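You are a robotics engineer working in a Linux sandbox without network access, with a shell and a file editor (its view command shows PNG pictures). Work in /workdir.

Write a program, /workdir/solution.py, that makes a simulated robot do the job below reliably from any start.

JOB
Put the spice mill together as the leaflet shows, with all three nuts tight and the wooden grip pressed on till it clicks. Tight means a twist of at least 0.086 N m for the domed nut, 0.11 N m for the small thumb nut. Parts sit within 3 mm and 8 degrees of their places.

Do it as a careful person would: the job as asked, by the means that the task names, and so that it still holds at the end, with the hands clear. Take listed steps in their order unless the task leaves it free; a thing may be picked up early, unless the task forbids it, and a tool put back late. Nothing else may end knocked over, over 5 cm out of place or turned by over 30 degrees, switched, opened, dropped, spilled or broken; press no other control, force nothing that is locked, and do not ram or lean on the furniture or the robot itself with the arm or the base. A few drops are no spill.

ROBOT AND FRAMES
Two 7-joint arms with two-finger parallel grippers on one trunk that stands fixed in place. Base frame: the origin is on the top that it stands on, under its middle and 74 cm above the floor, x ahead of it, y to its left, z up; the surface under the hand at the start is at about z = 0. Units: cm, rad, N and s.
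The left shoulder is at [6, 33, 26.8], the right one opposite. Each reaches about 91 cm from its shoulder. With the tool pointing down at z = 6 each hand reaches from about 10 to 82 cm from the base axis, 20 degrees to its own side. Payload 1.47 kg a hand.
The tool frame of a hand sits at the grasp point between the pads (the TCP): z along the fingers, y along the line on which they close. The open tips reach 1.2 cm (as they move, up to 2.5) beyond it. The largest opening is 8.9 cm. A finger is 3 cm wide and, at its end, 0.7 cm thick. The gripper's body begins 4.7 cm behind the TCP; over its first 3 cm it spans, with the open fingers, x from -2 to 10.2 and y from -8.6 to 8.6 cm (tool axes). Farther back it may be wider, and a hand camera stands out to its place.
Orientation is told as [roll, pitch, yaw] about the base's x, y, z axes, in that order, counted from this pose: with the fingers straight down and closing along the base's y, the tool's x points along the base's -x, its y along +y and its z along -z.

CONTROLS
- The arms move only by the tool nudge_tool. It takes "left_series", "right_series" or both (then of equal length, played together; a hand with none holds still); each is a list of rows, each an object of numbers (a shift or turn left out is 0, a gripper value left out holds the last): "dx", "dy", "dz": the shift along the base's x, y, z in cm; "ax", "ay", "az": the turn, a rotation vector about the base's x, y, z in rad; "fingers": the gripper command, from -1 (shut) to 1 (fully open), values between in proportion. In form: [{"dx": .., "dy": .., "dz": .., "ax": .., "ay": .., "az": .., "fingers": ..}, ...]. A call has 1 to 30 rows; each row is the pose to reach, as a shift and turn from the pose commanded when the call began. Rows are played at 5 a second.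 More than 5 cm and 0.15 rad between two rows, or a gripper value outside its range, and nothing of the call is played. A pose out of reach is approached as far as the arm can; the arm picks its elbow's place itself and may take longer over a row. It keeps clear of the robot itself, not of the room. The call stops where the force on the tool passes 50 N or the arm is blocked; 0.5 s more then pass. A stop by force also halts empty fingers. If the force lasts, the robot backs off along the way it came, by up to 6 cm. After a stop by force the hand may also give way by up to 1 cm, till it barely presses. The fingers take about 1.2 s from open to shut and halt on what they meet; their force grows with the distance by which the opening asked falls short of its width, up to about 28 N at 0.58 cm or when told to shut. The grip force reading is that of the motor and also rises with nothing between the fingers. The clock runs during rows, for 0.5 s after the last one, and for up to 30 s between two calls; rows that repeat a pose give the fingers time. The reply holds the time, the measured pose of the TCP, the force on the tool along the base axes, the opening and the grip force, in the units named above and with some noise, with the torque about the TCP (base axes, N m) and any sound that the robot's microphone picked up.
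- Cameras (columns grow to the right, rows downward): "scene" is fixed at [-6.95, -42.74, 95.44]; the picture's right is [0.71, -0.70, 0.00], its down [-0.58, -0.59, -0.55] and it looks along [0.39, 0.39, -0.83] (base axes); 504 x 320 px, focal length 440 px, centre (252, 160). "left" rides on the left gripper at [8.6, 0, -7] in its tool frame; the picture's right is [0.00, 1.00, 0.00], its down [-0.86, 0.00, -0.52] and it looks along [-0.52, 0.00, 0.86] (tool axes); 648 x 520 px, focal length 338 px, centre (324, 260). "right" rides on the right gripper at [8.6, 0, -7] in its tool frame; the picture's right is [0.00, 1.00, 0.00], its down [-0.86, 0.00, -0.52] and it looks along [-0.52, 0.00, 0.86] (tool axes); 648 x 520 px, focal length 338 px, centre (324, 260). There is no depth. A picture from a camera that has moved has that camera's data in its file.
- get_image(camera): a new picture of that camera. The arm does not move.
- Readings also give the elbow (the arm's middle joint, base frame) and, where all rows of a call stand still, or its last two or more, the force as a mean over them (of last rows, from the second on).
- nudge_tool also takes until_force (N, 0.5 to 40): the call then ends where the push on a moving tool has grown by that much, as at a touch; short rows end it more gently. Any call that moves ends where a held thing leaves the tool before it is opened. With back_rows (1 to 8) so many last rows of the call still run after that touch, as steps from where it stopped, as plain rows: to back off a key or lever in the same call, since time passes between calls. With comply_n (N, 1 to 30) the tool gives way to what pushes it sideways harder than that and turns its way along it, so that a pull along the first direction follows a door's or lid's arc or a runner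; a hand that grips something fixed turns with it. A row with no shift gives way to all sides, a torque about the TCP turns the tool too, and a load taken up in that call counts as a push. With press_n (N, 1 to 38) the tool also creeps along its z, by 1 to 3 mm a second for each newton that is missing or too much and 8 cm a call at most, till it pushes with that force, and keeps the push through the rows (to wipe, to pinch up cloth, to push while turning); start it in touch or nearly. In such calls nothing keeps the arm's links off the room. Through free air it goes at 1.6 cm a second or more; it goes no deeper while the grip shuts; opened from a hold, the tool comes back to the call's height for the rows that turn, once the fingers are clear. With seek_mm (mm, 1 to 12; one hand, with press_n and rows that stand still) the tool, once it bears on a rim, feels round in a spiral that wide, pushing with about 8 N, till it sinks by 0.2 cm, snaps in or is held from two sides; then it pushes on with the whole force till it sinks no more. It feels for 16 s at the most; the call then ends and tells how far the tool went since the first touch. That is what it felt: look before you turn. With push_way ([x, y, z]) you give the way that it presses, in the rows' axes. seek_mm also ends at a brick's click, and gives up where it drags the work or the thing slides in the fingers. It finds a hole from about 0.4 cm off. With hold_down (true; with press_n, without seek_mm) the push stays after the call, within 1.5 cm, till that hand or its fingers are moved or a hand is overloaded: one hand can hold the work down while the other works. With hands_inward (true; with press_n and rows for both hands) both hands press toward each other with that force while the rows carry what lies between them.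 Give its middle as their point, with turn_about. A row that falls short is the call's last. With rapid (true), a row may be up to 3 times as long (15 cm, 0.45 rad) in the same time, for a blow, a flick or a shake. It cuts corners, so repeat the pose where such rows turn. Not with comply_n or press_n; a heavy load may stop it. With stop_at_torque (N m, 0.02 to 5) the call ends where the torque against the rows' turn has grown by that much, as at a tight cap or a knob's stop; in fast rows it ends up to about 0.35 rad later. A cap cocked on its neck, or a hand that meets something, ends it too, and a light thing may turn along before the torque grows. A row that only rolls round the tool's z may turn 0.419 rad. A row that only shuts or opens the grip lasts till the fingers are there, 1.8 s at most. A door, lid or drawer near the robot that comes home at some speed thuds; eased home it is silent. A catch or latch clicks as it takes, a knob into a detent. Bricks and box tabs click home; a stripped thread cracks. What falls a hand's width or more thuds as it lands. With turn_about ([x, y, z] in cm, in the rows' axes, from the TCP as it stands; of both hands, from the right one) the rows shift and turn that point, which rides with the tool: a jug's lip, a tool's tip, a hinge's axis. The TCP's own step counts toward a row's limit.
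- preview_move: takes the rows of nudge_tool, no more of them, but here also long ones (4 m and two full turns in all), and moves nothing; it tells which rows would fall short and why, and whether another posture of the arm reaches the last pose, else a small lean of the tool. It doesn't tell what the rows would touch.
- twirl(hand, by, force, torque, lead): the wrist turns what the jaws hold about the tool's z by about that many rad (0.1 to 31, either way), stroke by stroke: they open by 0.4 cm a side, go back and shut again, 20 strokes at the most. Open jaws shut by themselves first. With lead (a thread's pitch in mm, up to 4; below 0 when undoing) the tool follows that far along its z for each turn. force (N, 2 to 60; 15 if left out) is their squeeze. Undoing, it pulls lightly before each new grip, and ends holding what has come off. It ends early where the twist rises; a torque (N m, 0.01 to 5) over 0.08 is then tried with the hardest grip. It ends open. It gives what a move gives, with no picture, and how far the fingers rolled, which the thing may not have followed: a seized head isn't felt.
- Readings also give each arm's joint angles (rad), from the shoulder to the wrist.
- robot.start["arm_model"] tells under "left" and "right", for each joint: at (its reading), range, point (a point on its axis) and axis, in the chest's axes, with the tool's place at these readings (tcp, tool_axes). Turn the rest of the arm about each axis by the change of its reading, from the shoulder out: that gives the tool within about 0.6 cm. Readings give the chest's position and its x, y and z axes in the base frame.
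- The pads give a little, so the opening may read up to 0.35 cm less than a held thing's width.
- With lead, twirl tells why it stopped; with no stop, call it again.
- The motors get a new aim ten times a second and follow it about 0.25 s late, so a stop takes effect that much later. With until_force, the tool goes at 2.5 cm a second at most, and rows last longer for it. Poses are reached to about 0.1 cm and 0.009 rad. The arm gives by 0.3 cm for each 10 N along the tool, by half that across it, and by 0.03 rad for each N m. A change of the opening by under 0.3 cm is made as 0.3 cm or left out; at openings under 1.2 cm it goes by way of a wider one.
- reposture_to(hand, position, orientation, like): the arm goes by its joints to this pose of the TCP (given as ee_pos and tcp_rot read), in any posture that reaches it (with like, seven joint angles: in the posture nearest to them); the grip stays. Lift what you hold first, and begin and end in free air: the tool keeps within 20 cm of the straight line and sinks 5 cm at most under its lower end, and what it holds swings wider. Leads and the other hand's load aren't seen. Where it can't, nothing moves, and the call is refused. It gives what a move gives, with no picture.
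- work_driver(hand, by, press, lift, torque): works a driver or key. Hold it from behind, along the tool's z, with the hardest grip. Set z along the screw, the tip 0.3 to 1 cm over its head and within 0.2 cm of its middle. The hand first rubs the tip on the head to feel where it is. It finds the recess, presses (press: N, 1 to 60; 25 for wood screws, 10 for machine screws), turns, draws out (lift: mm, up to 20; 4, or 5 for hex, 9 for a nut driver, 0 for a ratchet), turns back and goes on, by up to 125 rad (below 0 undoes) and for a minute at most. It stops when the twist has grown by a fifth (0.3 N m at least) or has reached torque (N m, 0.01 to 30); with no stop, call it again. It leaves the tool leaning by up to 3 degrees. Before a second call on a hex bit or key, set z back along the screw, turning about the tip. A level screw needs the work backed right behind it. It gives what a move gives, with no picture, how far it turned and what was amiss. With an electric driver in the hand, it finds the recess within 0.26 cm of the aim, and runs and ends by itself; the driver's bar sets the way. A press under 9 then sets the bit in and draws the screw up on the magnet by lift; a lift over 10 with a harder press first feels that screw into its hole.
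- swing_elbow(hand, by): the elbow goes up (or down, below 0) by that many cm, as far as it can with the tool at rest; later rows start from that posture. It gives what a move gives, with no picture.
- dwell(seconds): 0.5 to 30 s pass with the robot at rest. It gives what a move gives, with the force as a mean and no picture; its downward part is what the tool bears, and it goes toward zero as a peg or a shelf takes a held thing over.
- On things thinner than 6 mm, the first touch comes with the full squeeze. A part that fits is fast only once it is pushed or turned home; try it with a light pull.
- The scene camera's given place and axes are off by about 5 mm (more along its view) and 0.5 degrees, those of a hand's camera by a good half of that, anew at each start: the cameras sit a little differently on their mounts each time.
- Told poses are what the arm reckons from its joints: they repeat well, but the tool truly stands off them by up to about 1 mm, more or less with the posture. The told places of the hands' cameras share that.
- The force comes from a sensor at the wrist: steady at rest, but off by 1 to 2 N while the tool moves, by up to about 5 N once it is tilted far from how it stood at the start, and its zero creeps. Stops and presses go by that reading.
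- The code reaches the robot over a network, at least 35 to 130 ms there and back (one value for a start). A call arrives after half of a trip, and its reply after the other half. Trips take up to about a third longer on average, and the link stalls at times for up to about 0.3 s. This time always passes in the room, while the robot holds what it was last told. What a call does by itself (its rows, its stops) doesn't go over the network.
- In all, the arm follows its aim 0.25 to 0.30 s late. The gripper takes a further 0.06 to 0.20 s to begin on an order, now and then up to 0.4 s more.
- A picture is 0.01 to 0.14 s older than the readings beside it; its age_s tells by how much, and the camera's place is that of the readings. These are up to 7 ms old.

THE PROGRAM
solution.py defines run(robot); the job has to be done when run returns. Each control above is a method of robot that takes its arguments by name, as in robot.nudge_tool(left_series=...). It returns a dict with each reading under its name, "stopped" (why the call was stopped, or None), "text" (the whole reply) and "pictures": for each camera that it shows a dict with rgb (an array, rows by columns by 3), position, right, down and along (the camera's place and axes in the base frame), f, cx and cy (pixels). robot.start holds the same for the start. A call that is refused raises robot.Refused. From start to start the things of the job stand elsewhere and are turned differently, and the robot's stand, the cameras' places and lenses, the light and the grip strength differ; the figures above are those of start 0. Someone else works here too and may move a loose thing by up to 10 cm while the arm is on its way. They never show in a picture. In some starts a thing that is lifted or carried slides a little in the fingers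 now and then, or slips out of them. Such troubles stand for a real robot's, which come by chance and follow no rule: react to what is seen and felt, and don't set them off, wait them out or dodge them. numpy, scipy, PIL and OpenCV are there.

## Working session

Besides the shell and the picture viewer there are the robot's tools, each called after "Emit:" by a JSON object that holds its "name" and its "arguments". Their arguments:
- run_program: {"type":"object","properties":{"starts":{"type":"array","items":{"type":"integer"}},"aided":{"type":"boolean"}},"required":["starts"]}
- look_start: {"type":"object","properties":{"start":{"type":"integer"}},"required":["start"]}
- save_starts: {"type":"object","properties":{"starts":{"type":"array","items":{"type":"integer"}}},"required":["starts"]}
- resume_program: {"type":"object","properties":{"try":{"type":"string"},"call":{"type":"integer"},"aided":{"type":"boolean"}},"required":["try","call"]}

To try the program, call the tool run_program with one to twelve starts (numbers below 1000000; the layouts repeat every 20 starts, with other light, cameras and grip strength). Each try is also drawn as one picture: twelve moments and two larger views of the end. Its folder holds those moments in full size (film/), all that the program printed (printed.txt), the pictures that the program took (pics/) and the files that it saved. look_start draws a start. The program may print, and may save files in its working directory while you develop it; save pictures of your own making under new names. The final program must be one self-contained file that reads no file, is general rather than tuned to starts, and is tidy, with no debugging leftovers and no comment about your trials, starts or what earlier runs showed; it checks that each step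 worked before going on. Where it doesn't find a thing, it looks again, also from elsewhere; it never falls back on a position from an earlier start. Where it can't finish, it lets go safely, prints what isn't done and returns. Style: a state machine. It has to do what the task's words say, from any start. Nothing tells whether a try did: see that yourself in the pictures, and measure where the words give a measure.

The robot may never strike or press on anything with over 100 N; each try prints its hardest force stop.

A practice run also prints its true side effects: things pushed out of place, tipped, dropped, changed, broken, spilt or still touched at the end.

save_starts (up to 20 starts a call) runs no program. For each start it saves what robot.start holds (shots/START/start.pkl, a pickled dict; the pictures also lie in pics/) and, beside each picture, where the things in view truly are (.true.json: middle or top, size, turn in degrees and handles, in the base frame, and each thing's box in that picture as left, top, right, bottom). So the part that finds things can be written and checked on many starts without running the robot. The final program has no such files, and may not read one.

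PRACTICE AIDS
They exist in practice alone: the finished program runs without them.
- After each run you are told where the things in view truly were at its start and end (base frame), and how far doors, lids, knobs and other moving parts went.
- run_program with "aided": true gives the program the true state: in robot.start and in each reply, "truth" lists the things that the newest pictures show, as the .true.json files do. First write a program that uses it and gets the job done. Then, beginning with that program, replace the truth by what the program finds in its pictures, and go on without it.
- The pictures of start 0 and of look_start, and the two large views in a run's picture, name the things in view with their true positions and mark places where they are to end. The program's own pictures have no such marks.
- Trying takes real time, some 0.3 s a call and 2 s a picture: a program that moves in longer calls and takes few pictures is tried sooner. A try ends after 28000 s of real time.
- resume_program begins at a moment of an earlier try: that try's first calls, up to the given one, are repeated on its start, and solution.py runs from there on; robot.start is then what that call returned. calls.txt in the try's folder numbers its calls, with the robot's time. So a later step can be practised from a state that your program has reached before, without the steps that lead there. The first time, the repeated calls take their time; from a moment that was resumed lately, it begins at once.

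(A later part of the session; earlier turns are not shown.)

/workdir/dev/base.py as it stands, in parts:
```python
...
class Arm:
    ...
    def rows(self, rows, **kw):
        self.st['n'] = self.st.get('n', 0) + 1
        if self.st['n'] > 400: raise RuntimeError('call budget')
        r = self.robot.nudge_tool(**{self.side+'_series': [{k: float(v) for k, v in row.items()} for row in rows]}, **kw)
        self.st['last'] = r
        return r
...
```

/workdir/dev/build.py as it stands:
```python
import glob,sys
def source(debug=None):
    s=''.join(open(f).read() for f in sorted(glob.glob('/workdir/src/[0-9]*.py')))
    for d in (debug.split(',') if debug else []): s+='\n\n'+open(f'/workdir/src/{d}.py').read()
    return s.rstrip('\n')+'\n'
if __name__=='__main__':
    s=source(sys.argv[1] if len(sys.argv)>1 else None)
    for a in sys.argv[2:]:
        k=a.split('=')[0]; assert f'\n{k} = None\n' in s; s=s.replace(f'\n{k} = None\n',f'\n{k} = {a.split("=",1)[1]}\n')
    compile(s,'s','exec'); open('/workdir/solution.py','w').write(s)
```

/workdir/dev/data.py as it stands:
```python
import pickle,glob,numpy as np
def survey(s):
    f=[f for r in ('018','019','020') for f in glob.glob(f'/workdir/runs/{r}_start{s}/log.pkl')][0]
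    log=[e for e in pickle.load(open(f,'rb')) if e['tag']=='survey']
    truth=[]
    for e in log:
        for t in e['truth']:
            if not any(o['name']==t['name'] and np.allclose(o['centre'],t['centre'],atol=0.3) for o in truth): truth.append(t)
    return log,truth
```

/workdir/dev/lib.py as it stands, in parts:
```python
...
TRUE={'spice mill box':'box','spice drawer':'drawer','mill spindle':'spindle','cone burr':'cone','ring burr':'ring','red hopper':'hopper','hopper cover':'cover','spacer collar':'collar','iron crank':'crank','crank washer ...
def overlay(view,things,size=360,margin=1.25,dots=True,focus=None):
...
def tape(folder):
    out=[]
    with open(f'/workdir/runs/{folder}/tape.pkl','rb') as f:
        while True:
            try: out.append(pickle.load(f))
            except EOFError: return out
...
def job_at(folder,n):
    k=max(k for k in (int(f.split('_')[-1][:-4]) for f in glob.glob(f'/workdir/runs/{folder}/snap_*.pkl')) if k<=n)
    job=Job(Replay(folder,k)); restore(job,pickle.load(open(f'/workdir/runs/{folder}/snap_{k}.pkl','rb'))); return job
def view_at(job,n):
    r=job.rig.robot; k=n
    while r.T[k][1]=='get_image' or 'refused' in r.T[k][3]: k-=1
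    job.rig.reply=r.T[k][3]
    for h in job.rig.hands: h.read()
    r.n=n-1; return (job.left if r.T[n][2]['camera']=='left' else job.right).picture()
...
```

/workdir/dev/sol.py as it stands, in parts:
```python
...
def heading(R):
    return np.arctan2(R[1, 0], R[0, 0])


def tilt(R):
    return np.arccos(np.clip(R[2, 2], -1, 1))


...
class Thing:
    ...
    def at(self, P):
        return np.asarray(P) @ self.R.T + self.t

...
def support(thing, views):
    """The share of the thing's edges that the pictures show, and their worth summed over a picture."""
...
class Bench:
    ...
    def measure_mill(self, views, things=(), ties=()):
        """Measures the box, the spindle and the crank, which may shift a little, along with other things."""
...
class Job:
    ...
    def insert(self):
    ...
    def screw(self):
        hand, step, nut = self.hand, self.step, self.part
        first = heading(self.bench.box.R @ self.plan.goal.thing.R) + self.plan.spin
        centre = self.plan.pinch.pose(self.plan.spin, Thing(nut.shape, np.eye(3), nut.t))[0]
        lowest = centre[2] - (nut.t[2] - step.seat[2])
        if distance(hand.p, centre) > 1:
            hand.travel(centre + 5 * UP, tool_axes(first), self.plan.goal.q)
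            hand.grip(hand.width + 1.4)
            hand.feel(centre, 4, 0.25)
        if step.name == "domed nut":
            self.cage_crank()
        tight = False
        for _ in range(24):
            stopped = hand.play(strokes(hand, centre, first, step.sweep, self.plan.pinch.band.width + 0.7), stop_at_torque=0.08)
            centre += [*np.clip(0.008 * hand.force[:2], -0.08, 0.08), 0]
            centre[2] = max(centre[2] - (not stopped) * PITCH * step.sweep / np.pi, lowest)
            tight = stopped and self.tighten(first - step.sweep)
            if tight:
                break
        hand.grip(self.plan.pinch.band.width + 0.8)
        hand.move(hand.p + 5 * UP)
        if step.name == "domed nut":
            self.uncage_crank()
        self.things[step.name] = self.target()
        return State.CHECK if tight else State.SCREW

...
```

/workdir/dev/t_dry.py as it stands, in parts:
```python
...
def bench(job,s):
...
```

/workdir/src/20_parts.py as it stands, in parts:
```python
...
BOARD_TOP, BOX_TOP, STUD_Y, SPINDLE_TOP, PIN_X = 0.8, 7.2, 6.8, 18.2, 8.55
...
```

```bash
cd /workdir; f=runs/027_start0/log.txt; awk '/^\[706 /,/^\[815 /' $f | cut -c1-140 | sed 's/STOP stopped in row/STOP/; s/stop_at_torque/sat/'
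```

```text
[706 1412s] INSERT domed nut
    707 l 11 until_force=3 p 38.02,3.74,20.64 r 0.00,0.09,2.34 w 2.55 F -0.9,0.1,1.5 Tz 0.010 STOP 7 (left hand): the force o
  => START_THREAD cpu 0.0 domed nut at [38.17  3.46 19.29] tilt 0 yaw 134 | err [ 0.07 -0.24 -0.51] tilt 5 yaw 186
[707 1414s] START_THREAD domed nut
    708 l 18 press_n=4 p 38.46,3.51,20.56 r 0.00,0.08,0.30 w 2.55 F -0.9,2.3,3.4 Tz 0.010
    709 l 5  p 38.09,3.71,21.19 r -0.01,0.08,0.30 w 2.55 F 2.6,-1.5,-6.5 Tz 0.000
  => LINE_UP cpu 0.0 domed nut at [37.78  3.7  19.84] tilt 0 yaw 17 | err [-0.32 -0.    0.04] tilt 5 yaw 186
[709 1419s] LINE_UP domed nut
    710 l 19  p 37.97,3.78,21.53 r 0.01,0.09,2.33 w 2.55 F -0.7,0.3,0.3 Tz 0.010
    711 l 1 until_force=3 p 38.03,3.85,21.27 r 0.01,0.09,2.33 w 2.55 F -0.9,0.2,0.5 Tz 0.010
    712 pic left
    713 pic right
    714 l 3  p 38.07,3.60,21.33 r -0.00,0.09,2.33 w 2.55 F -0.9,0.1,0.1 Tz 0.010
  => INSERT cpu 0.3 domed nut at [38.18  3.37 19.91] tilt 0 yaw 134 | err [ 0.08 -0.43  0.11] tilt 3 yaw 181
[714 1426s] INSERT domed nut
    715 l 12 until_force=3 p 38.19,3.62,20.55 r -0.00,0.09,2.33 w 2.52 F -0.9,0.0,1.4 Tz 0.010 STOP 9 (left hand): the force 
  => START_THREAD cpu 0.0 domed nut at [38.3   3.39 19.13] tilt 0 yaw 134 | err [ 0.2  -0.41 -0.67] tilt 3 yaw 181
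[715 1428s] START_THREAD domed nut
    716 l 18 press_n=4 p 38.49,3.46,20.51 r 0.01,0.09,0.29 w 2.52 F -3.6,3.2,3.9 Tz 0.010
  => SCREW cpu 0.0 domed nut at [38.23  3.47 19.1 ] tilt 0 yaw 17 | err [ 0.13 -0.33 -0.7 ] tilt 3 yaw 181
[716 1433s] SCREW domed nut
    717 r reposture_to  p 37.82,-16.10,22.59 r -0.00,-1.00,1.56 w 0.00 F 0.9,-0.3,-0.3 Tz 0.070
    718 r 2  p 37.82,-16.09,22.61 r -0.00,-1.00,1.56 w 5.97 F 0.7,-0.7,-0.3 Tz 0.060
    719 r 28 until_force=4 p 37.91,-6.79,16.67 r -0.00,-1.00,1.57 w 5.97 F 0.6,-0.9,-0.4 Tz 0.060
    720 r 2  p 37.91,-6.80,16.67 r -0.00,-1.00,1.57 w 2.15 F 0.2,-1.0,-0.3 Tz 0.060
    721 r 3  p 38.14,-6.93,16.62 r -0.00,-1.00,1.59 w 2.15 F 0.5,-0.4,-0.3 Tz 0.080
    722 l 28 sat=0.08 p 38.17,3.45,20.45 r -0.00,-0.01,0.30 w 2.61 F -1.4,1.0,1.2 Tz 0.000
    723 l 28 sat=0.08 p 38.24,3.45,20.49 r 0.00,0.00,0.29 w 2.52 F -2.3,1.9,1.4 Tz 0.010
    724 l 28 sat=0.08 p 38.21,3.57,20.45 r -0.00,0.00,0.30 w 2.61 F -1.4,0.9,1.0 Tz 0.000
    725 l 28 sat=0.08 p 38.16,3.50,20.31 r 0.00,0.00,0.30 w 2.52 F -1.8,0.7,1.3 Tz 0.010
    726 l 28 sat=0.08 p 38.19,3.45,20.33 r 0.00,0.00,0.30 w 2.55 F -0.9,0.2,0.8 Tz 0.010
    727 l 28 sat=0.08 p 38.13,3.56,20.22 r 0.00,0.00,0.30 w 2.61 F -1.6,0.9,1.2 Tz 0.010
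    728 l 28 sat=0.08 p 38.24,3.51,20.18 r 0.00,-0.00,0.30 w 2.52 F -1.8,1.8,1.2 Tz 0.010
    729 l 28 sat=0.08 p 38.10,3.52,20.06 r -0.00,-0.00,0.30 w 2.61 F 1.1,1.7,0.9 Tz 0.010
    730 l 28 sat=0.08 p 38.12,3.55,20.07 r -0.00,-0.00,0.30 w 2.52 F -0.6,1.4,1.3 Tz 0.080
    731 l 28 sat=0.08 p 38.17,3.48,19.95 r 0.00,0.00,0.30 w 2.61 F -0.5,-0.8,0.9 Tz 0.200
    732 l 28 sat=0.08 p 38.19,3.54,19.95 r -0.00,-0.00,0.30 w 2.55 F 1.6,-0.5,2.8 Tz 0.330
    733 l 28 sat=0.08 p 38.13,3.60,19.83 r -0.00,0.00,0.30 w 2.55 F 1.5,-0.5,1.2 Tz 0.340
    734 l 28 sat=0.08 p 38.13,3.51,19.89 r 0.00,-0.00,0.30 w 2.52 F 1.1,-0.5,1.1 Tz 0.310
    735 l 28 sat=0.08 p 38.19,3.57,19.84 r 0.00,0.00,0.30 w 2.52 F 1.1,-1.4,0.8 Tz 0.350
    736 l 28 sat=0.08 p 38.11,3.50,19.83 r 0.00,0.00,0.30 w 2.52 F -0.6,-0.2,1.3 Tz 0.210
    737 l 28 sat=0.08 p 38.15,3.53,19.89 r 0.00,0.00,0.30 w 2.52 F -1.3,-0.4,1.4 Tz 0.130
    738 l 28 sat=0.08 p 38.17,3.55,19.83 r -0.00,-0.00,0.30 w 2.52 F -0.4,-0.5,1.2 Tz 0.150
    739 l 28 sat=0.08 p 38.15,3.52,19.86 r 0.00,0.00,0.30 w 2.52 F -0.2,0.3,1.4 Tz 0.090
    740 l 28 sat=0.08 p 38.15,3.51,19.88 r 0.00,-0.00,0.29 w 2.52 F -0.1,0.3,1.1 Tz 0.070
    741 l 28 sat=0.08 p 38.15,3.55,19.85 r -0.00,0.00,0.30 w 2.52 F -0.5,-0.1,1.4 Tz 0.020
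    742 l 28 sat=0.08 p 38.11,3.44,19.88 r 0.00,0.00,0.30 w 2.52 F -1.5,-0.3,1.0 Tz 0.050
    743 l 28 sat=0.08 p 38.12,3.57,19.88 r 0.00,0.00,0.30 w 2.52 F -0.7,0.3,3.0 Tz -0.010
    744 l 28 sat=0.08 p 38.16,3.52,19.83 r -0.00,0.00,0.29 w 2.55 F -1.2,0.0,1.2 Tz 0.040
    745 l 28 sat=0.08 p 38.10,3.52,19.88 r 0.00,0.00,0.30 w 2.55 F -0.4,0.1,0.8 Tz 0.010
    746 l 2  p 38.12,3.54,19.86 r 0.00,0.00,0.30 w 3.36 F -0.5,0.3,0.7 Tz 0.000
    747 l 5  p 38.15,3.54,24.83 r 0.00,-0.00,0.30 w 3.36 F -0.7,0.4,1.1 Tz 0.000
    748 r 2  p 38.17,-6.92,16.62 r -0.00,-1.00,1.59 w 4.96 F 1.0,-0.7,-0.3 Tz 0.100
    749 r 7  p 38.24,-16.15,22.57 r -0.00,-1.00,1.59 w 4.96 F 0.8,-0.7,-0.3 Tz 0.060
  => SCREW cpu 0.4 domed nut at [38.23  3.42 18.41] tilt 0 yaw 134 | err [ 0.13 -0.38 -1.39] tilt 3 yaw 181
[749 1604s] SCREW domed nut
    750 l reposture_to  p 38.27,3.42,24.88 r 0.00,0.00,2.34 w 3.36 F -0.7,0.2,1.3 Tz 0.000
    751 l 2  p 38.28,3.43,24.88 r 0.00,0.00,2.34 w 4.76 F -0.6,0.4,1.2 Tz 0.000
    752 l 20 until_force=4 p 38.22,3.37,19.96 r 0.00,0.00,2.34 w 4.76 F -0.7,0.3,1.1 Tz 0.010
    753 r reposture_to  p 38.32,-16.04,22.57 r -0.00,-1.00,1.59 w 4.96 F 0.7,-0.8,-0.6 Tz 0.070
    754 r 2  p 38.39,-16.11,22.54 r -0.00,-1.00,1.59 w 5.97 F 0.7,-0.5,-0.4 Tz 0.060
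    755 r 28 until_force=4 p 38.18,-6.83,16.76 r 0.00,-1.00,1.59 w 5.97 F 0.8,-0.8,-0.6 Tz 0.070
    756 r 2  p 38.18,-6.84,16.76 r 0.00,-1.00,1.59 w 2.15 F 0.8,-0.6,-0.7 Tz 0.060
    757 r 3  p 38.17,-6.83,16.64 r 0.00,-1.00,1.59 w 2.15 F 1.2,-0.7,-0.7 Tz 0.110
    758 l 24 sat=0.08 p 38.14,3.42,19.97 r -0.00,0.00,2.27 w 2.55 F -2.1,-0.1,0.7 Tz -0.100 STOP 7 (left hand): th
    759 l 4  p 38.16,3.43,19.98 r -0.00,0.00,2.21 w 2.55 F -1.1,0.4,1.4 Tz 0.000
    760 l 4  p 38.25,3.39,19.94 r -0.00,0.00,2.16 w 2.55 F -0.1,0.0,0.8 Tz 0.250
    761 l 2  p 38.18,3.51,19.96 r -0.00,0.00,2.15 w 3.39 F -0.8,0.4,1.0 Tz 0.010
    762 l 5  p 38.15,3.50,24.96 r -0.00,0.00,2.15 w 3.39 F -0.8,0.3,1.1 Tz 0.000
    763 r 2  p 38.00,-6.80,16.62 r 0.00,-1.00,1.59 w 4.96 F 0.6,-0.6,-0.5 Tz 0.030
    764 r 7  p 38.17,-16.08,22.56 r 0.00,-1.00,1.59 w 4.96 F 1.2,-1.1,-0.3 Tz 0.110
  => CHECK cpu 0.1 domed nut at [38.23  3.42 18.41] tilt 0 yaw 134 | err [ 0.13 -0.38 -1.39] tilt 3 yaw 181
[764 1636s] CHECK domed nut
    765 r 2  p 38.17,-16.06,22.55 r 0.00,-1.00,1.59 w 0.00 F 1.1,-0.8,-0.5 Tz 0.100
    766 r 7  p 38.18,-16.06,34.07 r -0.00,-1.00,1.59 w 0.00 F 0.8,-0.6,-0.8 Tz 0.070
    767 r reposture_to  p 31.42,-2.24,34.01 r 0.01,-0.63,0.70 w 0.00 F 1.0,-1.1,-0.7 Tz 0.150
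    768 r 4  p 31.41,-2.28,29.06 r -0.01,-0.62,0.70 w 0.00 F 0.7,-0.7,-0.5 Tz 0.100
    769 pic left
    770 pic right
    771 r reposture_to  p 40.06,-36.31,29.63 r 0.32,-0.06,-1.76 w 0.00 F 0.7,-0.6,-0.3 Tz 0.050
    772 r reposture_to  p 19.94,-55.00,31.96 r 0.00,0.00,2.15 w 0.00 F 0.7,-1.0,-0.1 Tz 0.010
  => NEXT_PART cpu 0.9 domed nut at [38.34  3.41 18.41] tilt 0 yaw 134 | err [0.14 0.01 0.01] tilt 2 yaw 57
[772 1652s] NEXT_PART domed nut
  => FIND cpu 0.0
[772 1652s] FIND grip
    773 l reposture_to  p 40.76,37.45,29.87 r -0.02,-0.00,-3.14 w 3.39 F -0.6,0.3,1.0 Tz 0.000
    774 l reposture_to  p 20.09,55.01,31.96 r 0.00,0.00,-2.15 w 3.39 F -0.6,0.3,1.1 Tz 0.000
    775 r reposture_to  p 47.67,-35.44,13.02 r 0.00,-0.28,-3.14 w 0.00 F 0.5,-0.9,0.1 Tz -0.030
    776 r 2  p 47.64,-35.47,13.01 r 0.00,-0.28,3.14 w 0.41 F 0.5,-0.8,-0.1 Tz -0.030
    777 pic right
    778 r reposture_to  p 45.00,-32.22,13.05 r 0.00,-0.28,-1.74 w 0.41 F 0.9,-0.4,0.2 Tz -0.010
    779 pic right
    780 r reposture_to  p 43.92,-34.96,13.38 r 0.00,-0.08,-1.04 w 0.41 F 0.3,-0.9,-0.4 Tz 0.010
    781 pic right
  => CHOOSE cpu 1.6 grip at [ 44.3  -35.54   1.29] tilt 88 yaw 169 | err [ 0.1  -0.04 -0.01] tilt 88 yaw -8
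[781 1665s] CHOOSE grip
  => GRASP cpu 0.9 left seat True cost 3.9 x 0.0 lean -0.59 aside -1 depth 0.05 open 4.3 drop 0.00
[781 1665s] GRASP grip
    782 r reposture_to  p 19.97,-55.00,31.98 r 0.00,-0.00,2.15 w 0.41 F 0.9,-1.0,-0.3 Tz 0.010
    783 l reposture_to  p 59.16,33.41,37.60 r -0.52,0.44,-2.89 w 3.39 F -0.9,0.9,0.8 Tz -0.110
    784 l reposture_to  p 42.65,-35.27,28.05 r -0.01,0.95,2.95 w 3.39 F -3.3,-0.7,2.1 Tz 0.120
    785 l 11  p 42.91,-35.24,7.49 r 0.00,0.94,2.95 w 3.39 F -3.0,0.1,1.9 Tz 0.060
    786 l 2  p 42.90,-35.24,7.49 r 0.00,0.94,2.95 w 4.29 F -2.8,0.0,1.8 Tz 0.070
    787 pic left
    788 l 3  p 42.83,-35.32,7.59 r 0.00,0.94,2.96 w 4.29 F -2.9,0.1,1.4 Tz 0.060
    789 l 17 until_force=4 p 42.77,-35.20,3.58 r 0.00,0.94,2.96 w 4.29 F -3.2,-0.2,1.7 Tz 0.100
    790 l 2  p 42.77,-35.18,3.59 r 0.00,0.94,2.96 w 2.61 F -3.0,0.4,3.2 Tz 0.100
    791 l 11 until_force=12 p 42.76,-35.19,7.00 r 0.00,0.94,2.96 w 2.61 F -2.7,-0.4,1.5 Tz 0.100
  => CARRY cpu 0.2 grip at [ 44.29 -35.48   4.69] tilt 88 yaw 171 | err [0.09 0.02 3.39] tilt 88 yaw -8
[791 1690s] CARRY grip
    792 l 6  p 42.77,-35.21,16.04 r 0.00,0.94,2.96 w 2.61 F -2.8,-0.3,1.3 Tz 0.100
    793 l reposture_to  p 37.30,-6.97,25.71 r 0.02,-0.54,1.06 w 2.61 F -0.9,0.6,1.2 Tz -0.080
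    794 r 2  p 19.96,-54.99,31.97 r -0.00,0.00,2.15 w 0.00 F 0.8,-0.8,-0.5 Tz 0.010
    795 r reposture_to  p 46.63,-12.23,27.94 r 0.00,-0.83,2.44 w 0.00 F 0.9,-0.7,-0.2 Tz -0.030
    796 pic left
    797 pic right
  => LINE_UP cpu 0.6 grip at [38.26 -5.2  23.99] tilt 3 yaw 61 | err [-0.04 -0.1   0.09] tilt 4 yaw -72
[797 1700s] LINE_UP grip
    798 l 3  p 37.14,-6.90,25.74 r -0.01,-0.58,1.06 w 2.61 F -1.1,0.6,0.8 Tz -0.100
    799 l 9 until_force=3 p 37.13,-6.86,22.46 r -0.01,-0.58,1.06 w 2.61 F -1.0,0.6,1.0 Tz -0.090
    800 pic left
    801 pic right
    802 l 3  p 37.07,-6.66,22.50 r -0.02,-0.57,1.08 w 2.61 F -0.7,0.6,0.7 Tz -0.070
    803 pic left
    804 pic right
    805 l 3  p 37.05,-6.52,22.59 r -0.02,-0.57,1.08 w 2.61 F -1.0,0.5,0.5 Tz -0.090
  => INSERT cpu 0.5 grip at [38.08 -4.73 20.93] tilt 1 yaw 61 | err [-0.02  0.07  0.13] tilt 1 yaw -72
[805 1707s] INSERT grip
    806 l 19 until_force=3 p 37.06,-6.54,21.62 r -0.01,-0.57,1.08 w 2.61 F -0.8,0.8,1.7 Tz -0.090 STOP 9 (left hand): the for
    807 l 10 press_n=3.5 p 37.04,-6.53,21.61 r -0.01,-0.57,1.08 w 2.61 F -1.0,0.8,2.1 Tz -0.100
    808 l 13 until_force=3 p 37.05,-6.55,21.61 r -0.01,-0.57,1.08 w 2.61 F -0.8,0.7,1.7 Tz -0.070 STOP 3 (left hand): the for
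    809 l 10 press_n=3.5 p 37.04,-6.55,21.60 r -0.02,-0.57,1.08 w 2.61 F -1.3,0.2,3.9 Tz -0.120
    810 l 13 until_force=3 p 37.05,-6.55,21.60 r -0.01,-0.57,1.08 w 2.61 F -1.2,0.4,2.3 Tz -0.100 STOP 3 (left hand): the for
    811 l 10 press_n=3.5 p 37.04,-6.55,21.60 r -0.02,-0.57,1.08 w 2.61 F -1.0,0.7,1.2 Tz -0.100
    812 l 13 until_force=3 p 37.07,-6.54,21.60 r -0.02,-0.57,1.08 w 2.61 F -0.9,0.9,2.0 Tz -0.080 STOP 3 (left hand): the for
    813 l 10 press_n=3.5 p 37.06,-6.57,21.59 r -0.02,-0.57,1.08 w 2.61 F -0.9,0.9,3.8 Tz -0.110
    814 l 13 until_force=3 p 37.07,-6.57,21.59 r -0.02,-0.57,1.08 w 2.61 F -1.1,1.0,2.4 Tz -0.110 STOP 3 (left hand): the for
    815 l 4  p 37.12,-6.54,22.61 r -0.02,-0.57,1.08 w 2.61 F -1.0,0.5,0.6 Tz -0.100
  => LINE_UP cpu 0.1 grip at [38.15 -4.75 20.95] tilt 1 yaw 61 | err [0.05 0.05 0.15] tilt 1 yaw -72
[815 1726s] LINE_UP grip
```

```bash
cd /workdir; export OMP_NUM_THREADS=1; python - <<'E'
import sys; sys.path.insert(0,'dev')
from lib import *
T={e[0]:e for e in tape('027_start0')}
def show(a,b,s):
    cum=np.zeros(3); p0=np.array(T[a-1][3][s+'_ee_pos'])
    for n in range(a,b+1):
        _,c,A,r=T[n]; rows=A[s+'_series']; pp=np.array(T[n-1][3][s+'_ee_pos']); p=np.array(r[s+'_ee_pos'])
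        k=len(rows)-1
        if r['stopped']: k=int(r['stopped'].split('row ')[1].split()[0])-1
        d=np.array([rows[k][x] for x in('dx','dy','dz')]); cum+=d
        print(n,'asked',d,'moved',p-pp,'meas-cmd',p-p0-cum,'F',r[s+'_ft_force'],'T',r[s+'_ft_torque'],'S' if r['stopped'] else '')
show(343,349,'right'); print(); show(460,471,'left'); print(); show(722,727,'left')
print(T[345][3]['text']); print(T[343][3]['text'][:50], [l for l in T[343][3]['text'].split('\n') if 'press' in l])
E
grep -n "def screw\|def strokes\|def stroke" -A28 dev/run_lib.py | head -70
```

```text
343 asked [ 0.09  0.07 -0.  ] moved [-0.2   0.13 -0.1 ] meas-cmd [-0.29  0.06 -0.1 ] F [-4.6, -0.7, 4.2] T [0.0, 0.12, 0.03] 
344 asked [-0.03 -0.07  0.04] moved [ 0.3  -0.27 -0.23] meas-cmd [ 0.04 -0.15 -0.37] F [-0.6, 0.0, 0.0] T [0.04, 0.06, 0.01] S
345 asked [-0.33  0.2   0.21] moved [-0.6   0.26  0.2 ] meas-cmd [-0.23 -0.09 -0.38] F [-4.2, 2.0, 0.5] T [0.04, 0.1, 0.04] 
346 asked [ 0.23 -0.04  0.01] moved [ 0.74 -0.34 -0.03] meas-cmd [ 0.28 -0.39 -0.42] F [0.8, -0.6, 0.4] T [0.08, 0.1, 0.0] S
347 asked [-0.5   0.29  0.01] moved [-0.88  0.67  0.03] meas-cmd [-0.1  -0.01 -0.39] F [0.1, 0.0, 0.1] T [0.01, 0.05, 0.02] S
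348 asked [ 0.38 -0.38 -0.06] moved [ 0.12 -0.08  0.1 ] meas-cmd [-0.37  0.29 -0.24] F [0.9, 1.4, -0.6] T [0.19, 0.32, -0.16] S
349 asked [0. 0. 0.] moved [-0.01  0.01  0.  ] meas-cmd [-0.38  0.3  -0.24] F [1.2, 0.0, -2.3] T [0.1, 0.09, 0.02] 

460 asked [ 0.01 -0.11 -0.  ] moved [-0.04 -0.02 -0.07] meas-cmd [-0.05  0.09 -0.07] F [-2.2, 2.0, 2.1] T [0.02, -0.14, 0.02] 
461 asked [-0.05  0.06  0.06] moved [0.02 0.02 0.09] meas-cmd [ 0.02  0.06 -0.04] F [0.3, 2.4, 3.2] T [-0.01, -0.16, 0.02] 
462 asked [-0.07  0.06 -0.09] moved [ 0.01  0.03 -0.15] meas-cmd [ 0.1   0.03 -0.1 ] F [3.0, 0.1, 0.5] T [0.12, -0.18, 0.01] 
463 asked [-0.06  0.03 -0.01] moved [-0.07 -0.01 -0.03] meas-cmd [ 0.08 -0.01 -0.12] F [3.0, -1.0, 0.5] T [0.11, -0.1, 0.02] 
464 asked [ 0.04  0.03 -0.04] moved [ 0.    0.   -0.03] meas-cmd [ 0.05 -0.03 -0.11] F [0.8, -2.8, 0.6] T [-0.12, -0.25, 0.02] 
465 asked [ 0.04  0.01 -0.08] moved [-0.06 -0.05 -0.05] meas-cmd [-0.06 -0.09 -0.09] F [-0.9, -3.8, 0.8] T [0.06, -0.1, 0.01] 
466 asked [ 0.1   0.03 -0.09] moved [-0.06 -0.03 -0.12] meas-cmd [-0.22 -0.15 -0.12] F [-3.5, -2.8, 0.5] T [-0.04, -0.02, 0.01] 
467 asked [ 0.13  0.03 -0.04] moved [-0.02 -0.02 -0.01] meas-cmd [-0.37 -0.2  -0.09] F [-6.6, -2.0, 1.6] T [-0.1, -0.01, 0.02] 
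468 asked [ 0.1   0.04 -0.09] moved [ 0.31  0.16 -0.11] meas-cmd [-0.15 -0.08 -0.11] F [-3.2, -2.6, 0.8] T [0.0, -0.09, 0.02] 
469 asked [-0.24 -0.14  0.  ] moved [ 0.05  0.05 -0.02] meas-cmd [ 0.14  0.12 -0.13] F [3.2, 0.5, 0.5] T [0.03, -0.23, 0.03] 
470 asked [-0.26 -0.19  0.02] moved [-0.42 -0.24 -0.02] meas-cmd [-0.02  0.07 -0.17] F [-0.5, 0.1, 0.7] T [-0.07, -0.13, 0.07] 
471 asked [0.15 0.05 0.07] moved [ 0.06 -0.06  0.1 ] meas-cmd [-0.11 -0.04 -0.14] F [-1.1, -0.5, 0.7] T [0.04, -0.19, -0.05] S

722 asked [-0.28  0.02  0.04] moved [-0.33  0.   -0.06] meas-cmd [-0.05 -0.02 -0.1 ] F [-1.4, 1.0, 1.2] T [0.13, -0.03, 0.0] 
723 asked [0.04 0.03 0.04] moved [0.07 0.   0.04] meas-cmd [-0.02 -0.06 -0.1 ] F [-2.3, 1.9, 1.4] T [0.16, 0.0, 0.01] 
724 asked [-0.05  0.05 -0.07] moved [-0.03  0.12 -0.04] meas-cmd [-0.    0.02 -0.07] F [-1.4, 0.9, 1.0] T [0.13, -0.11, 0.0] 
725 asked [-0.03 -0.07 -0.09] moved [-0.05 -0.07 -0.14] meas-cmd [-0.02  0.01 -0.12] F [-1.8, 0.7, 1.3] T [0.15, -0.02, 0.01] 
726 asked [ 0.01  0.01 -0.02] moved [ 0.03 -0.05  0.02] meas-cmd [ 0.   -0.05 -0.08] F [-0.9, 0.2, 0.8] T [0.01, -0.1, 0.01] 
727 asked [-0.03  0.06 -0.1 ] moved [-0.06  0.11 -0.11] meas-cmd [-0.03  0.   -0.09] F [-1.6, 0.9, 1.2] T [0.14, -0.03, 0.01] 
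clock: 681.8
left_ee_pos: [44.19, 21.16, 22.79]
left_tcp_rot: [0.003, -0.627, -2.096]
left_ft_force: [-1.5, -0.4, 1.0]
left_ft_torque: [0.13, -0.23, 0.1]
left_grip_width: 0.0
left_gripper_force: 22.5
left_joint angles: [0.096, -0.014, -0.098, 2.11, 0.539, 1.415, 0.857]
left_elbow: [10.89, 33.11, 56.22]
right_ee_pos: [37.71, 10.58, 12.33]
right_tcp_rot: [0.0, 0.0, -2.543]
right_ft_force: [-4.2, 2.0, 0.5]
right_ft_torque: [0.04, 0.1, 0.04]
right_grip_width: 2.15
right_gripper_force: 27.8
right_joint angles: [1.086, 0.349, -0.157, 1.908, 0.07, 0.89, 0.295]
right_elbow: [13.7, -20.21, 52.59]
right joints allow a turn about the tool's z of: [3.316, -3.491]
chest position: [0.01, -0.0, 26.79]
chest axes: [[1.0, 0.0, 0.0], [0.0, 1.0, 0.0], [0.0, 0.0, 1.0]]
clock: 672.9
left_ee_pos: [44.33, 21.04, 22.85]
le []
5:def strokes(A,c,y0,y1,n,torque,w=2.9,pitch=0.1):
6-    """from the gripping pose at yaw y1: n strokes about centre c"""
7-    rows=[]; p=A.p; yaw=A.get('tcp_rot')[2]
8-    yaw=y1+(yaw-y1+np.pi)%(2*np.pi)-np.pi
9-    m=int(np.ceil(abs(y1-y0)/0.41)); z=c[2]
10-    def row(a,f,dz=0): rows.append(dict(dx=c[0]-p[0],dy=c[1]-p[1],dz=z-p[2]+dz,az=a-yaw,fingers=f))
11-    a=yaw
12-    for k in range(n):
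13-        row(a-0.004,fing(w)); row(a,fing(w))
14-        mm=int(np.ceil(abs(a-y0)/0.41))
15-        for i in range(1,mm+1): row(a+(y0-a)*i/mm,fing(w))
16-        row(y0+0.004,-1); row(y0,-1)
17-        for i in range(1,m+1):
18-            z-=pitch*abs(y1-y0)/m/6.283; row(y0+(y1-y0)*i/m,-1)
19-        a=y1
20-    r=A.rows(rows,stop_at_torque=torque); c[2]=z
21-    return r
22:def screw(A,c,y0,y1,name,per=2,w=2.9):
23-    for k in range(22):
24-        r=strokes(A,c,y0,y1,per,0.07,w); A.show('stroke')
25-        F=A.get('ft_force'); c[:2]+=0.008*F[:2]
26-        if k%3==0 or r['stopped']: truth(A,name,'box','spindle')
27-        if r['stopped'] and abs(A.get('ft_torque')[2])>0.05: break
28-def tighten(A,n=12):
29-    for k in range(n):
30-        A.rows([dict(az=-0.03),dict(az=-0.06),dict(az=-0.06),dict(az=-0.06)]); A.show('tight')
31-        if abs(A.get('ft_torque')[2])>0.2: break
```

```bash
cd /workdir; export OMP_NUM_THREADS=1; cat src/20_parts.py | sed -n 1,50p; python - <<'E'
import sys; sys.path.insert(0,'dev')
from lib import *
job=job_at('027_start0',772)
T=job.rig.robot.T
for n in (601,642,696,769,796,797,803,804,819,869,978):
    if T[n][1]=='get_image':
        print(n,[(t['name'][:9],t['centre'],t['tilt'],t['yaw']) for t in T[n][3]['truth'] if TRUE.get(t['name']) in('crank','spindle','domed nut','washer','grip') and t['centre'][2]>10])
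c=job.things['crank']; print(c.middle,np.degrees(tilt(c.R)),np.degrees(heading(c.R)),c.at([PIN_X,0,2.8]))
v=[view_at(job,n) for n in (796,797,803,804)]
for k in range(2):
    job.bench.measure_mill(v[2*k:2*k+2]); c=job.things['crank']; print(c.middle,np.degrees(tilt(c.R)),np.degrees(heading(c.R)),c.at([PIN_X,0,2.8]),support(c,v[2*k:2*k+2]))
cv2.imwrite('/tmp/o.png',np.hstack([overlay(x,c,450,1.3) for x in v[1:]]))
E
```

```text
# ---------------------------------------------------------------- the things of the job
# Each has its origin under its middle; the box's x points to its back.

BOARD_TOP, BOX_TOP, STUD_Y, SPINDLE_TOP, PIN_X = 0.8, 7.2, 6.8, 18.2, 8.55

SHAPES = {
    "box": Shape(
        [Block(both(6), both(8.2), (1.2, BOX_TOP)), Block(both(6.5), both(8.8), (0, 1.2)), tube(2.55, 3.2, BOX_TOP, 7.9)]
        + [Turned([(0, BOX_TOP), (0.9, BOX_TOP), (0.9, 8), (0.3, 8), (0.3, 9.5), (0, 9.5)], at=(0, y, 0)) for y in both(STUD_Y)],
        [Block(both(3.3), both(0.45), (BOX_TOP, 7.9)), Block((-6, 4), both(3), (1.2, 4.6)), tube(0, 0.65, 4.9, BOX_TOP)], gap=0.4),
    "drawer": Shape(
        [Block((-3.7, 5.5), both(2.8), (0, 3.2)),
         Turned([(0, 3.7), (0.35, 3.7), (0.35, 4.4), (0.8, 4.8), (0.8, 5.5), (0, 5.5)], at=(0, 0, 1.6), R=about_y(-np.pi / 2))],
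        [Block((-3.25, 5.05), both(2.35), (0.45, 3.2))], gap=0.35, rounding=0.2),
    "spindle": Shape([tube(0, 0.6, 0, 11.25), Block(both(0.4), both(0.4), (11.25, 12.15)), tube(0, 0.3, 12.15, 13.3)]),
    "cone": Shape([Turned([(0.62, 0), (1.55, 0), (1.55, 0.8), (1.03, 2), (0.62, 2)])]),
    "ring": Shape([tube(1.8, 2.4, 0, 2)] + [Block((s * 2.3, s * 3.1), both(0.28), (0, 0.65)) for s in both(1)], rounding=0.08),
    "hopper": Shape(
        [Turned([(2.52, 0), (2.9, 0), (2.9, 1.1), (3.9, 5), (3.55, 5), (2.52, 1.1)]), tube(0.69, 1.08, 3.2, 4)]
        + [Block(both(1.11), (s * 2.7, s * 7.9), (0, 0.4)) for s in both(1)]
        + [Block(both(0.25), (s * 0.9, s * 3.3), (3.5, 4)) for s in both(1)],
        [tube(0, 0.38, 0, 0.4, at=(0, y, 0)) for y in both(STUD_Y)], gap=0.35, rounding=0.12),
    "thumb nut": Shape([Turned([(0.3, 0), (0.6, 0), (0.6, 1.04), (1.08, 1.04), (1.08, 2), (0.3, 2)])], rounding=0.04),
    "cover": Shape([Turned([(0.69, 0), (3.45, 0), (3.45, 0.5), (3.9, 0.5), (3.9, 0.8), (1.18, 1.4), (1.18, 2.6), (0.69, 2.6)])], gap=0.35),
    "collar": Shape([tube(0.7, 1.3, 0, 1)], rounding=0.1),
    "crank": Shape(
        [Block(both(1.1), both(1.1), (0, 1)), Block((1.1, 9.5), both(0.8), (0, 0.52)), tube(0, 0.25, 0.52, 2.4, at=(PIN_X, 0, 0))],
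        [Block(both(0.45), both(0.45), (0, 1))], rounding=0.1),
    "washer": Shape([tube(0.39, 1.15, 0, 0.3)], rounding=0.06),
    "domed nut": Shape([Turned([(0.3, 0), (1.28, 0), (1.28, 1.05), (1.15, 1.05), (1.05, 1.5), (0.75, 1.95), (0.3, 2.2),
                                (0, 2.2), (0, 1.2), (0.3, 1.2)])], rounding=0.08),
    "grip": Shape([Turned([(0.27, 0), (0.8, 0), (1.28, 1.18), (1.28, 2.6), (0.98, 3.2), (0.39, 3.5), (0, 3.5), (0, 2), (0.27, 2)])]),
    "board": Shape([Block(both(14), both(11), (0, BOARD_TOP))], gap=0.6, rounding=0.05),
    "holder": Shape([tube(0.7, 1.54, 0, 3)]),
    "rails": Shape([Block(both(1.9), (s * 3.17, s * 3.83), (0, 0.85)) for s in both(1)]),
    "peg": Shape([tube(0, 0.8, -1, 0), tube(0, 0.28, 0, 0.7)]),
    "leaflet": Shape([Block((0, 0.3), both(21), (0, 32), R=about_y(0.6))], gap=1.0),
}

# What stands on each of the two boards, and the parts that are kept on it.
FITTINGS = [{"holder": (9, -7.2, BOARD_TOP)}, {"rails": (10, 2.5, BOARD_TOP), "peg": (-10, 7.5, 1.8)}]
KEPT_ON = {"spindle": "holder", "washer": "peg"}

# The small features that show how a nearly round part is turned, with the angle after which they repeat.
KEYS = {
    "spindle": (Shape([Block(both(0.4), both(0.4), (11.25, 12.15))], gap=0.12), np.pi / 2),
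    "ring": (Shape([Block((s * 2.4, s * 3.1), both(0.28), (0, 0.65)) for s in both(1)], gap=0.12), np.pi),
}
KNOB = Shape(SHAPES["drawer"].solids[1:], gap=0.15)
ROUND = ("cone", "thumb nut", "cover", "collar", "washer", "domed nut", "grip")
769 [('mill spin', [38.1, 3.6, 11.6], 2, -8.0), ('iron cran', [38.0, -0.7, 17.1], 2, -93.0), ('crank was', [38.2, 3.5, 17.2], 2, 29.0), ('domed nut', [38.2, 3.4, 18.4], 2, -33.0)]
796 [('mill spin', [38.1, 3.6, 11.6], 2, -8.0), ('iron cran', [38.0, -0.7, 17.1], 2, -93.0), ('crank was', [38.2, 3.5, 17.2], 2, 29.0), ('domed nut', [38.2, 3.4, 18.4], 2, -33.0), ('wooden cr', [38.3, -5.1, 23.9], 4, -162.0)]
797 [('mill spin', [38.1, 3.6, 11.6], 2, -8.0), ('iron cran', [38.0, -0.7, 17.1], 2, -93.0), ('crank was', [38.2, 3.5, 17.2], 2, 29.0), ('domed nut', [38.2, 3.4, 18.4], 2, -33.0), ('wooden cr', [38.3, -5.1, 23.9], 4, -162.0)]
803 [('mill spin', [38.1, 3.6, 11.6], 2, -8.0), ('iron cran', [38.0, -0.7, 17.1], 2, -93.0), ('crank was', [38.2, 3.5, 17.2], 2, 29.0), ('domed nut', [38.2, 3.4, 18.4], 2, -33.0), ('wooden cr', [38.1, -4.8, 20.8], 1, -162.0)]
804 [('mill spin', [38.1, 3.6, 11.6], 2, -8.0), ('iron cran', [38.0, -0.7, 17.1], 2, -93.0), ('crank was', [38.2, 3.5, 17.2], 2, 29.0), ('domed nut', [38.2, 3.4, 18.4], 2, -33.0), ('wooden cr', [38.1, -4.8, 20.8], 1, -162.0)]
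819 [('mill spin', [38.1, 3.6, 11.6], 2, -8.0), ('iron cran', [37.9, -0.7, 17.1], 2, -93.0), ('crank was', [38.1, 3.5, 17.2], 2, 29.0), ('domed nut', [38.2, 3.4, 18.4], 2, -34.0), ('wooden cr', [38.1, -4.7, 20.8], 2, -162.0)]
869 [('mill spin', [38.1, 3.6, 11.6], 2, -5.0), ('iron cran', [38.1, -0.7, 17.1], 2, -90.0), ('crank was', [38.1, 3.5, 17.2], 2, 32.0), ('domed nut', [38.2, 3.4, 18.4], 2, -31.0), ('wooden cr', [38.3, -4.6, 20.7], 1, -161.0)]
978 [('mill spin', [38.1, 3.6, 11.6], 2, -7.0), ('iron cran', [37.9, -0.7, 17.1], 2, -92.0), ('crank was', [38.1, 3.5, 17.2], 2, 30.0), ('domed nut', [38.1, 3.4, 18.4], 2, -32.0), ('wooden cr', [38.0, -4.6, 20.8], 11, -163.0)]
[38.19 -0.78 17.25] 3.1977066938383096 -88.82646517122424 [38.35 -5.07 19.01]
[38.15 -0.73 17.3 ] 0.6385220573024794 -89.52662467021845 [38.19 -5.06 18.95] (np.float64(0.49798122934521366), np.float64(4.33577141083799))
[38.12 -0.59 17.3 ] 1.7613318165753424 -88.0319874127663 [38.25 -4.89 19.03] (np.float64(0.4692213308082565), np.float64(3.4005554729301046))
```

View /tmp/o.png

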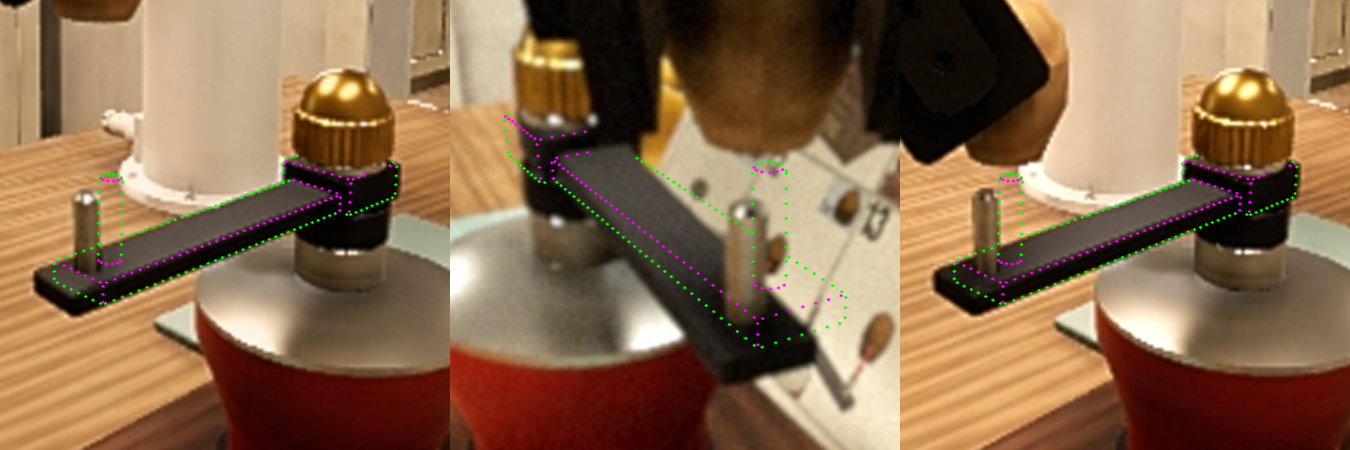

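```bash
cd /workdir; export OMP_NUM_THREADS=1; sed -n 108,171p src/50_search.py; sed -n 50,72p src/20_parts.py; python dev/t_ref.py 027 | tail -8; grep -A8 "^\[571 \|^\[618 " runs/027_start0/log.txt | cut -c1-150
```

```text
        turns = [lean @ about_z(a) for a in circle(8)[:4] for lean in tipped + leanings((np.pi, 1))]
    elif name in ("cover", "washer"):
        turns = tipped + leanings((2.8, 6) if name == "cover" else (0.7, 8))
    else:
        turns = tipped + leanings((0.65, 10), (1.15, 12), (np.pi / 2, 16), (2.4, 10), (np.pi, 1))
    return [resting(SHAPES[name], R, floor) for R in turns for floor in (0, BOARD_TOP)]


def support(thing, views):
    """The share of the thing's edges that the pictures show, and their worth summed over a picture."""
    found = whole = count = 0
    for view in views:
        P, uv, normal, length, contour = outline(thing, view)
        if len(P) < 8:
            continue
        along = normal[:, ::-1] * [1, -1]
        line = sample(view.tone, uv[:, None] + normal[:, None] * np.array([-1.2, -0.6, 0, 0.6, 1.2])[:, None])
        across = (((line[:, 2:] - line[:, :3]) / 1.2) ** 2).sum(2).max(1)
        ends = sample(view.tone, uv[:, None] + along[:, None] * np.array([-0.8, 0.8])[:, None])
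        askew = (((ends[:, 1] - ends[:, 0]) / 1.6) ** 2).sum(1)
        weight = length * np.where(contour, 1, 0.5)
        found, whole, count = found + weight @ (across / (across + 6 * askew + 0.5)), whole + weight.sum(), count + 1
    return (found / whole, (found - 0.3 * whole) / (count + 0.5)) if count else (0, 0)


def best_views(thing, views):
    """Up to five pictures that show the thing largest and most freely."""
    P = thing.dots(20)
    worth = [view.sees(P, thing.shape).mean() / distance(view.eye, thing.middle) for view in views]
    return [views[k] for k in np.argsort(worth)[::-1][:5] if worth[k] > 0]


def best_of(things, views):
    return max(things, key=lambda thing: support(thing, views)[1])


def tint(colours, wood):
    """Lightness, redness and yellowness against the table's wood."""
    return (colours - wood) @ np.array([[1 / 3, 1, 0], [1 / 3, -1, 1], [1 / 3, 0, -1]])


def shade(thing, views, woods):
    P = thing.dots(150)
    seen = [tint(view.colours(P[~thing.hides(P, view.eye)], thing.shape), woods[view.side]) for view in views]
    seen = [np.median(tints, 0) for tints in seen if len(tints) > 5]
    return np.median(seen, 0) if seen else np.full(3, 9.0)


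def wood_colour(views):
    P = np.stack(np.meshgrid(np.linspace(5, 50, 30), np.linspace(-55, 55, 60), [0]), -1).reshape(-1, 3)
    colours = np.vstack([view.colours(P) for view in views])
    warmth = colours[:, 0] - colours[:, 2]
    low, high = np.percentile(warmth, [50, 85])
    return np.median(colours[(warmth > low) & (warmth < high)], 0)


def keyed(kind, thing, views):
    """The part turned about its axis to where the pictures show its tabs or its square."""
    key, period = KEYS[kind]
    angles = np.arange(-0.5, 0.5, 0.05 / period) * period
    seen = best_of([Thing(key, thing.R @ about_z(a), thing.t) for a in angles], views)
    return Thing(thing.shape, seen.R, thing.t)


ROUND = ("cone", "thumb nut", "cover", "collar", "washer", "domed nut", "grip")
SAME_WAY_UP = ("collar", "washer")

# From the largest part to the least: the length of edge that it shows, then its lightness, redness and yellowness.
LOOKS = {
    "hopper": (38, (-1.7, -0.7), (0.35, 1.05), (-0.3, -0.1)),
    "drawer": (21, (-0.95, 0.1), (-0.15, 0.05), (-0.05, 0.25)),
    "cover": (13, (-0.5, 0.4), (-0.3, -0.1), (-0.38, -0.17)),
    "crank": (15, (-1.3, -0.3), (-0.4, 0), (-0.36, -0.15)),
    "spindle": (4.5, (-0.8, 0.4), (-0.4, -0.15), (-0.35, -0.1)),
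    "washer": (3.5, (-0.5, 0.8), (-0.4, -0.1), (-0.4, -0.1)),
    "ring": (9, (-0.7, 0), (-0.4, -0.12), (-0.33, -0.1)),
    "cone": (5, (-0.8, 0.2), (-0.4, -0.12), (-0.36, -0.15)),
    "collar": (6, (-1.85, -0.5), (-0.3, 0.05), (-0.33, 0.03)),
    "domed nut": (5.5, (-1.1, -0.1), (-0.15, 0.2), (0.1, 0.8)),
    "thumb nut": (3.5, (-1.3, 0.5), (-0.25, 0.3), (-0.25, 0.8)),
    "grip": (2.5, (-0.45, 0.3), (-0.15, 0.1), (-0.05, 0.2)),
}
NAMES = {kind: ["left thumb nut", "right thumb nut"] if kind == "thumb nut" else [kind] for kind in LOOKS}
KIND = {name: kind for kind, names in NAMES.items() for name in names}


5 [ 4.05  8.08  2.82 12.41 11.81  0.62  0.66  0.42]
027_start0 576 [36.89 23.25  2.23  9.59 23.04  2.32  1.7   1.36] [36.89 23.25  2.23  9.59 23.04  2.32  1.86  1.84] [ 0.48  0.44 -0.12  1.32  0.47  1.86  0.73]
027_start0 578 [36.89 23.25  2.28  9.54 23.04  2.32  1.78  1.6 ] [36.89 23.25  2.28  9.54 23.04  2.32  1.86  1.84] [ 0.48  0.44 -0.12  1.32  0.47  1.86  0.73]
027_start0 623 [21.24 15.8   2.75 15.21 15.56  1.23  0.93  0.57] [21.24 26.09  2.75 15.21 18.94  1.23  0.93  0.57] [ 0.5  -0.65 -0.15  2.59  0.56  0.93  1.82]
027_start0 625 [21.24 25.16  2.75 15.21 17.82  1.23  0.93  0.57] [21.24 26.09  2.75 15.21 18.94  1.23  0.93  0.57] [ 0.5  -0.65 -0.15  2.59  0.56  0.93  1.82]
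posture diff [0.03 0.07 0.72 0.8 ]
odd 027_start0 304 [ 0.97  0.1   0.19  2.6  -0.69  0.66  2.4 ] [ 0.39 -0.55  0.67  2.15 -0.07  1.46  1.63]
odd 027_start0 314 [ 1.09  0.45  0.11  2.13 -0.31  1.33 -0.17] [ 1.1   0.06  0.13  1.71 -0.28  2.11 -0.38]
[571 1190s] CARRY crank
    572 r 6  p 40.66,-28.28,16.01 r 0.00,0.00,3.11 w 2.20 F 0.6,-0.3,-0.9 Tz 0.010
    573 r reposture_to  p 38.13,3.72,24.43 r -0.00,0.00,1.56 w 2.20 F 0.3,-0.1,-1.0 Tz 0.020
    574 l 2  p 19.99,54.92,31.99 r 0.00,-0.00,-2.15 w 0.00 F -0.8,-0.1,0.6 Tz 0.000
    575 l reposture_to  p 42.94,39.05,34.51 r 0.14,-0.31,-2.48 w 0.00 F -1.2,0.0,1.1 Tz 0.060
    576 reposture_to REFUSED it found no way there; nothing moved
    577 l reposture_to  p 48.68,23.23,32.84 r 0.10,-0.48,-2.64 w 0.00 F -1.1,0.1,1.1 Tz 0.060
    578 reposture_to REFUSED it found no way there; nothing moved
  => TROUBLE refused: it found no way there; nothing moved cpu 0.4 crank at [38.16 -0.55 23.  ] tilt 0 yaw -90 | err [-6.84 27.75 21.  ] tilt 0 yaw 88
--
[618 1263s] CARRY washer
    619 r 11  p 23.13,-14.50,28.03 r -0.01,-0.39,-2.33 w 2.29 F 0.2,-0.4,-0.2 Tz -0.020
    620 r reposture_to  p 37.15,3.60,27.96 r -0.00,-0.39,0.02 w 2.29 F 0.2,-0.6,-0.1 Tz 0.070
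    621 r 4  p 37.13,3.55,24.04 r 0.00,-0.40,0.02 w 2.29 F 0.3,0.0,-0.3 Tz 0.030
    622 l 2  p 20.04,55.03,32.00 r 0.00,0.00,-2.15 w 0.00 F -0.6,0.3,0.9 Tz 0.000
    623 reposture_to REFUSED it found no way there; nothing moved
    624 l reposture_to  p 37.40,37.16,30.04 r 0.29,-0.18,-1.87 w 0.00 F -1.3,-0.4,1.1 Tz 0.050
    625 reposture_to REFUSED it found no way there; nothing moved
  => TROUBLE refused: it found no way there; nothing moved cpu 0.2 washer at [38.03  3.57 22.03] tilt 0 yaw 76 | err [15.53 18.57 20.03] tilt 0 yaw 0
```

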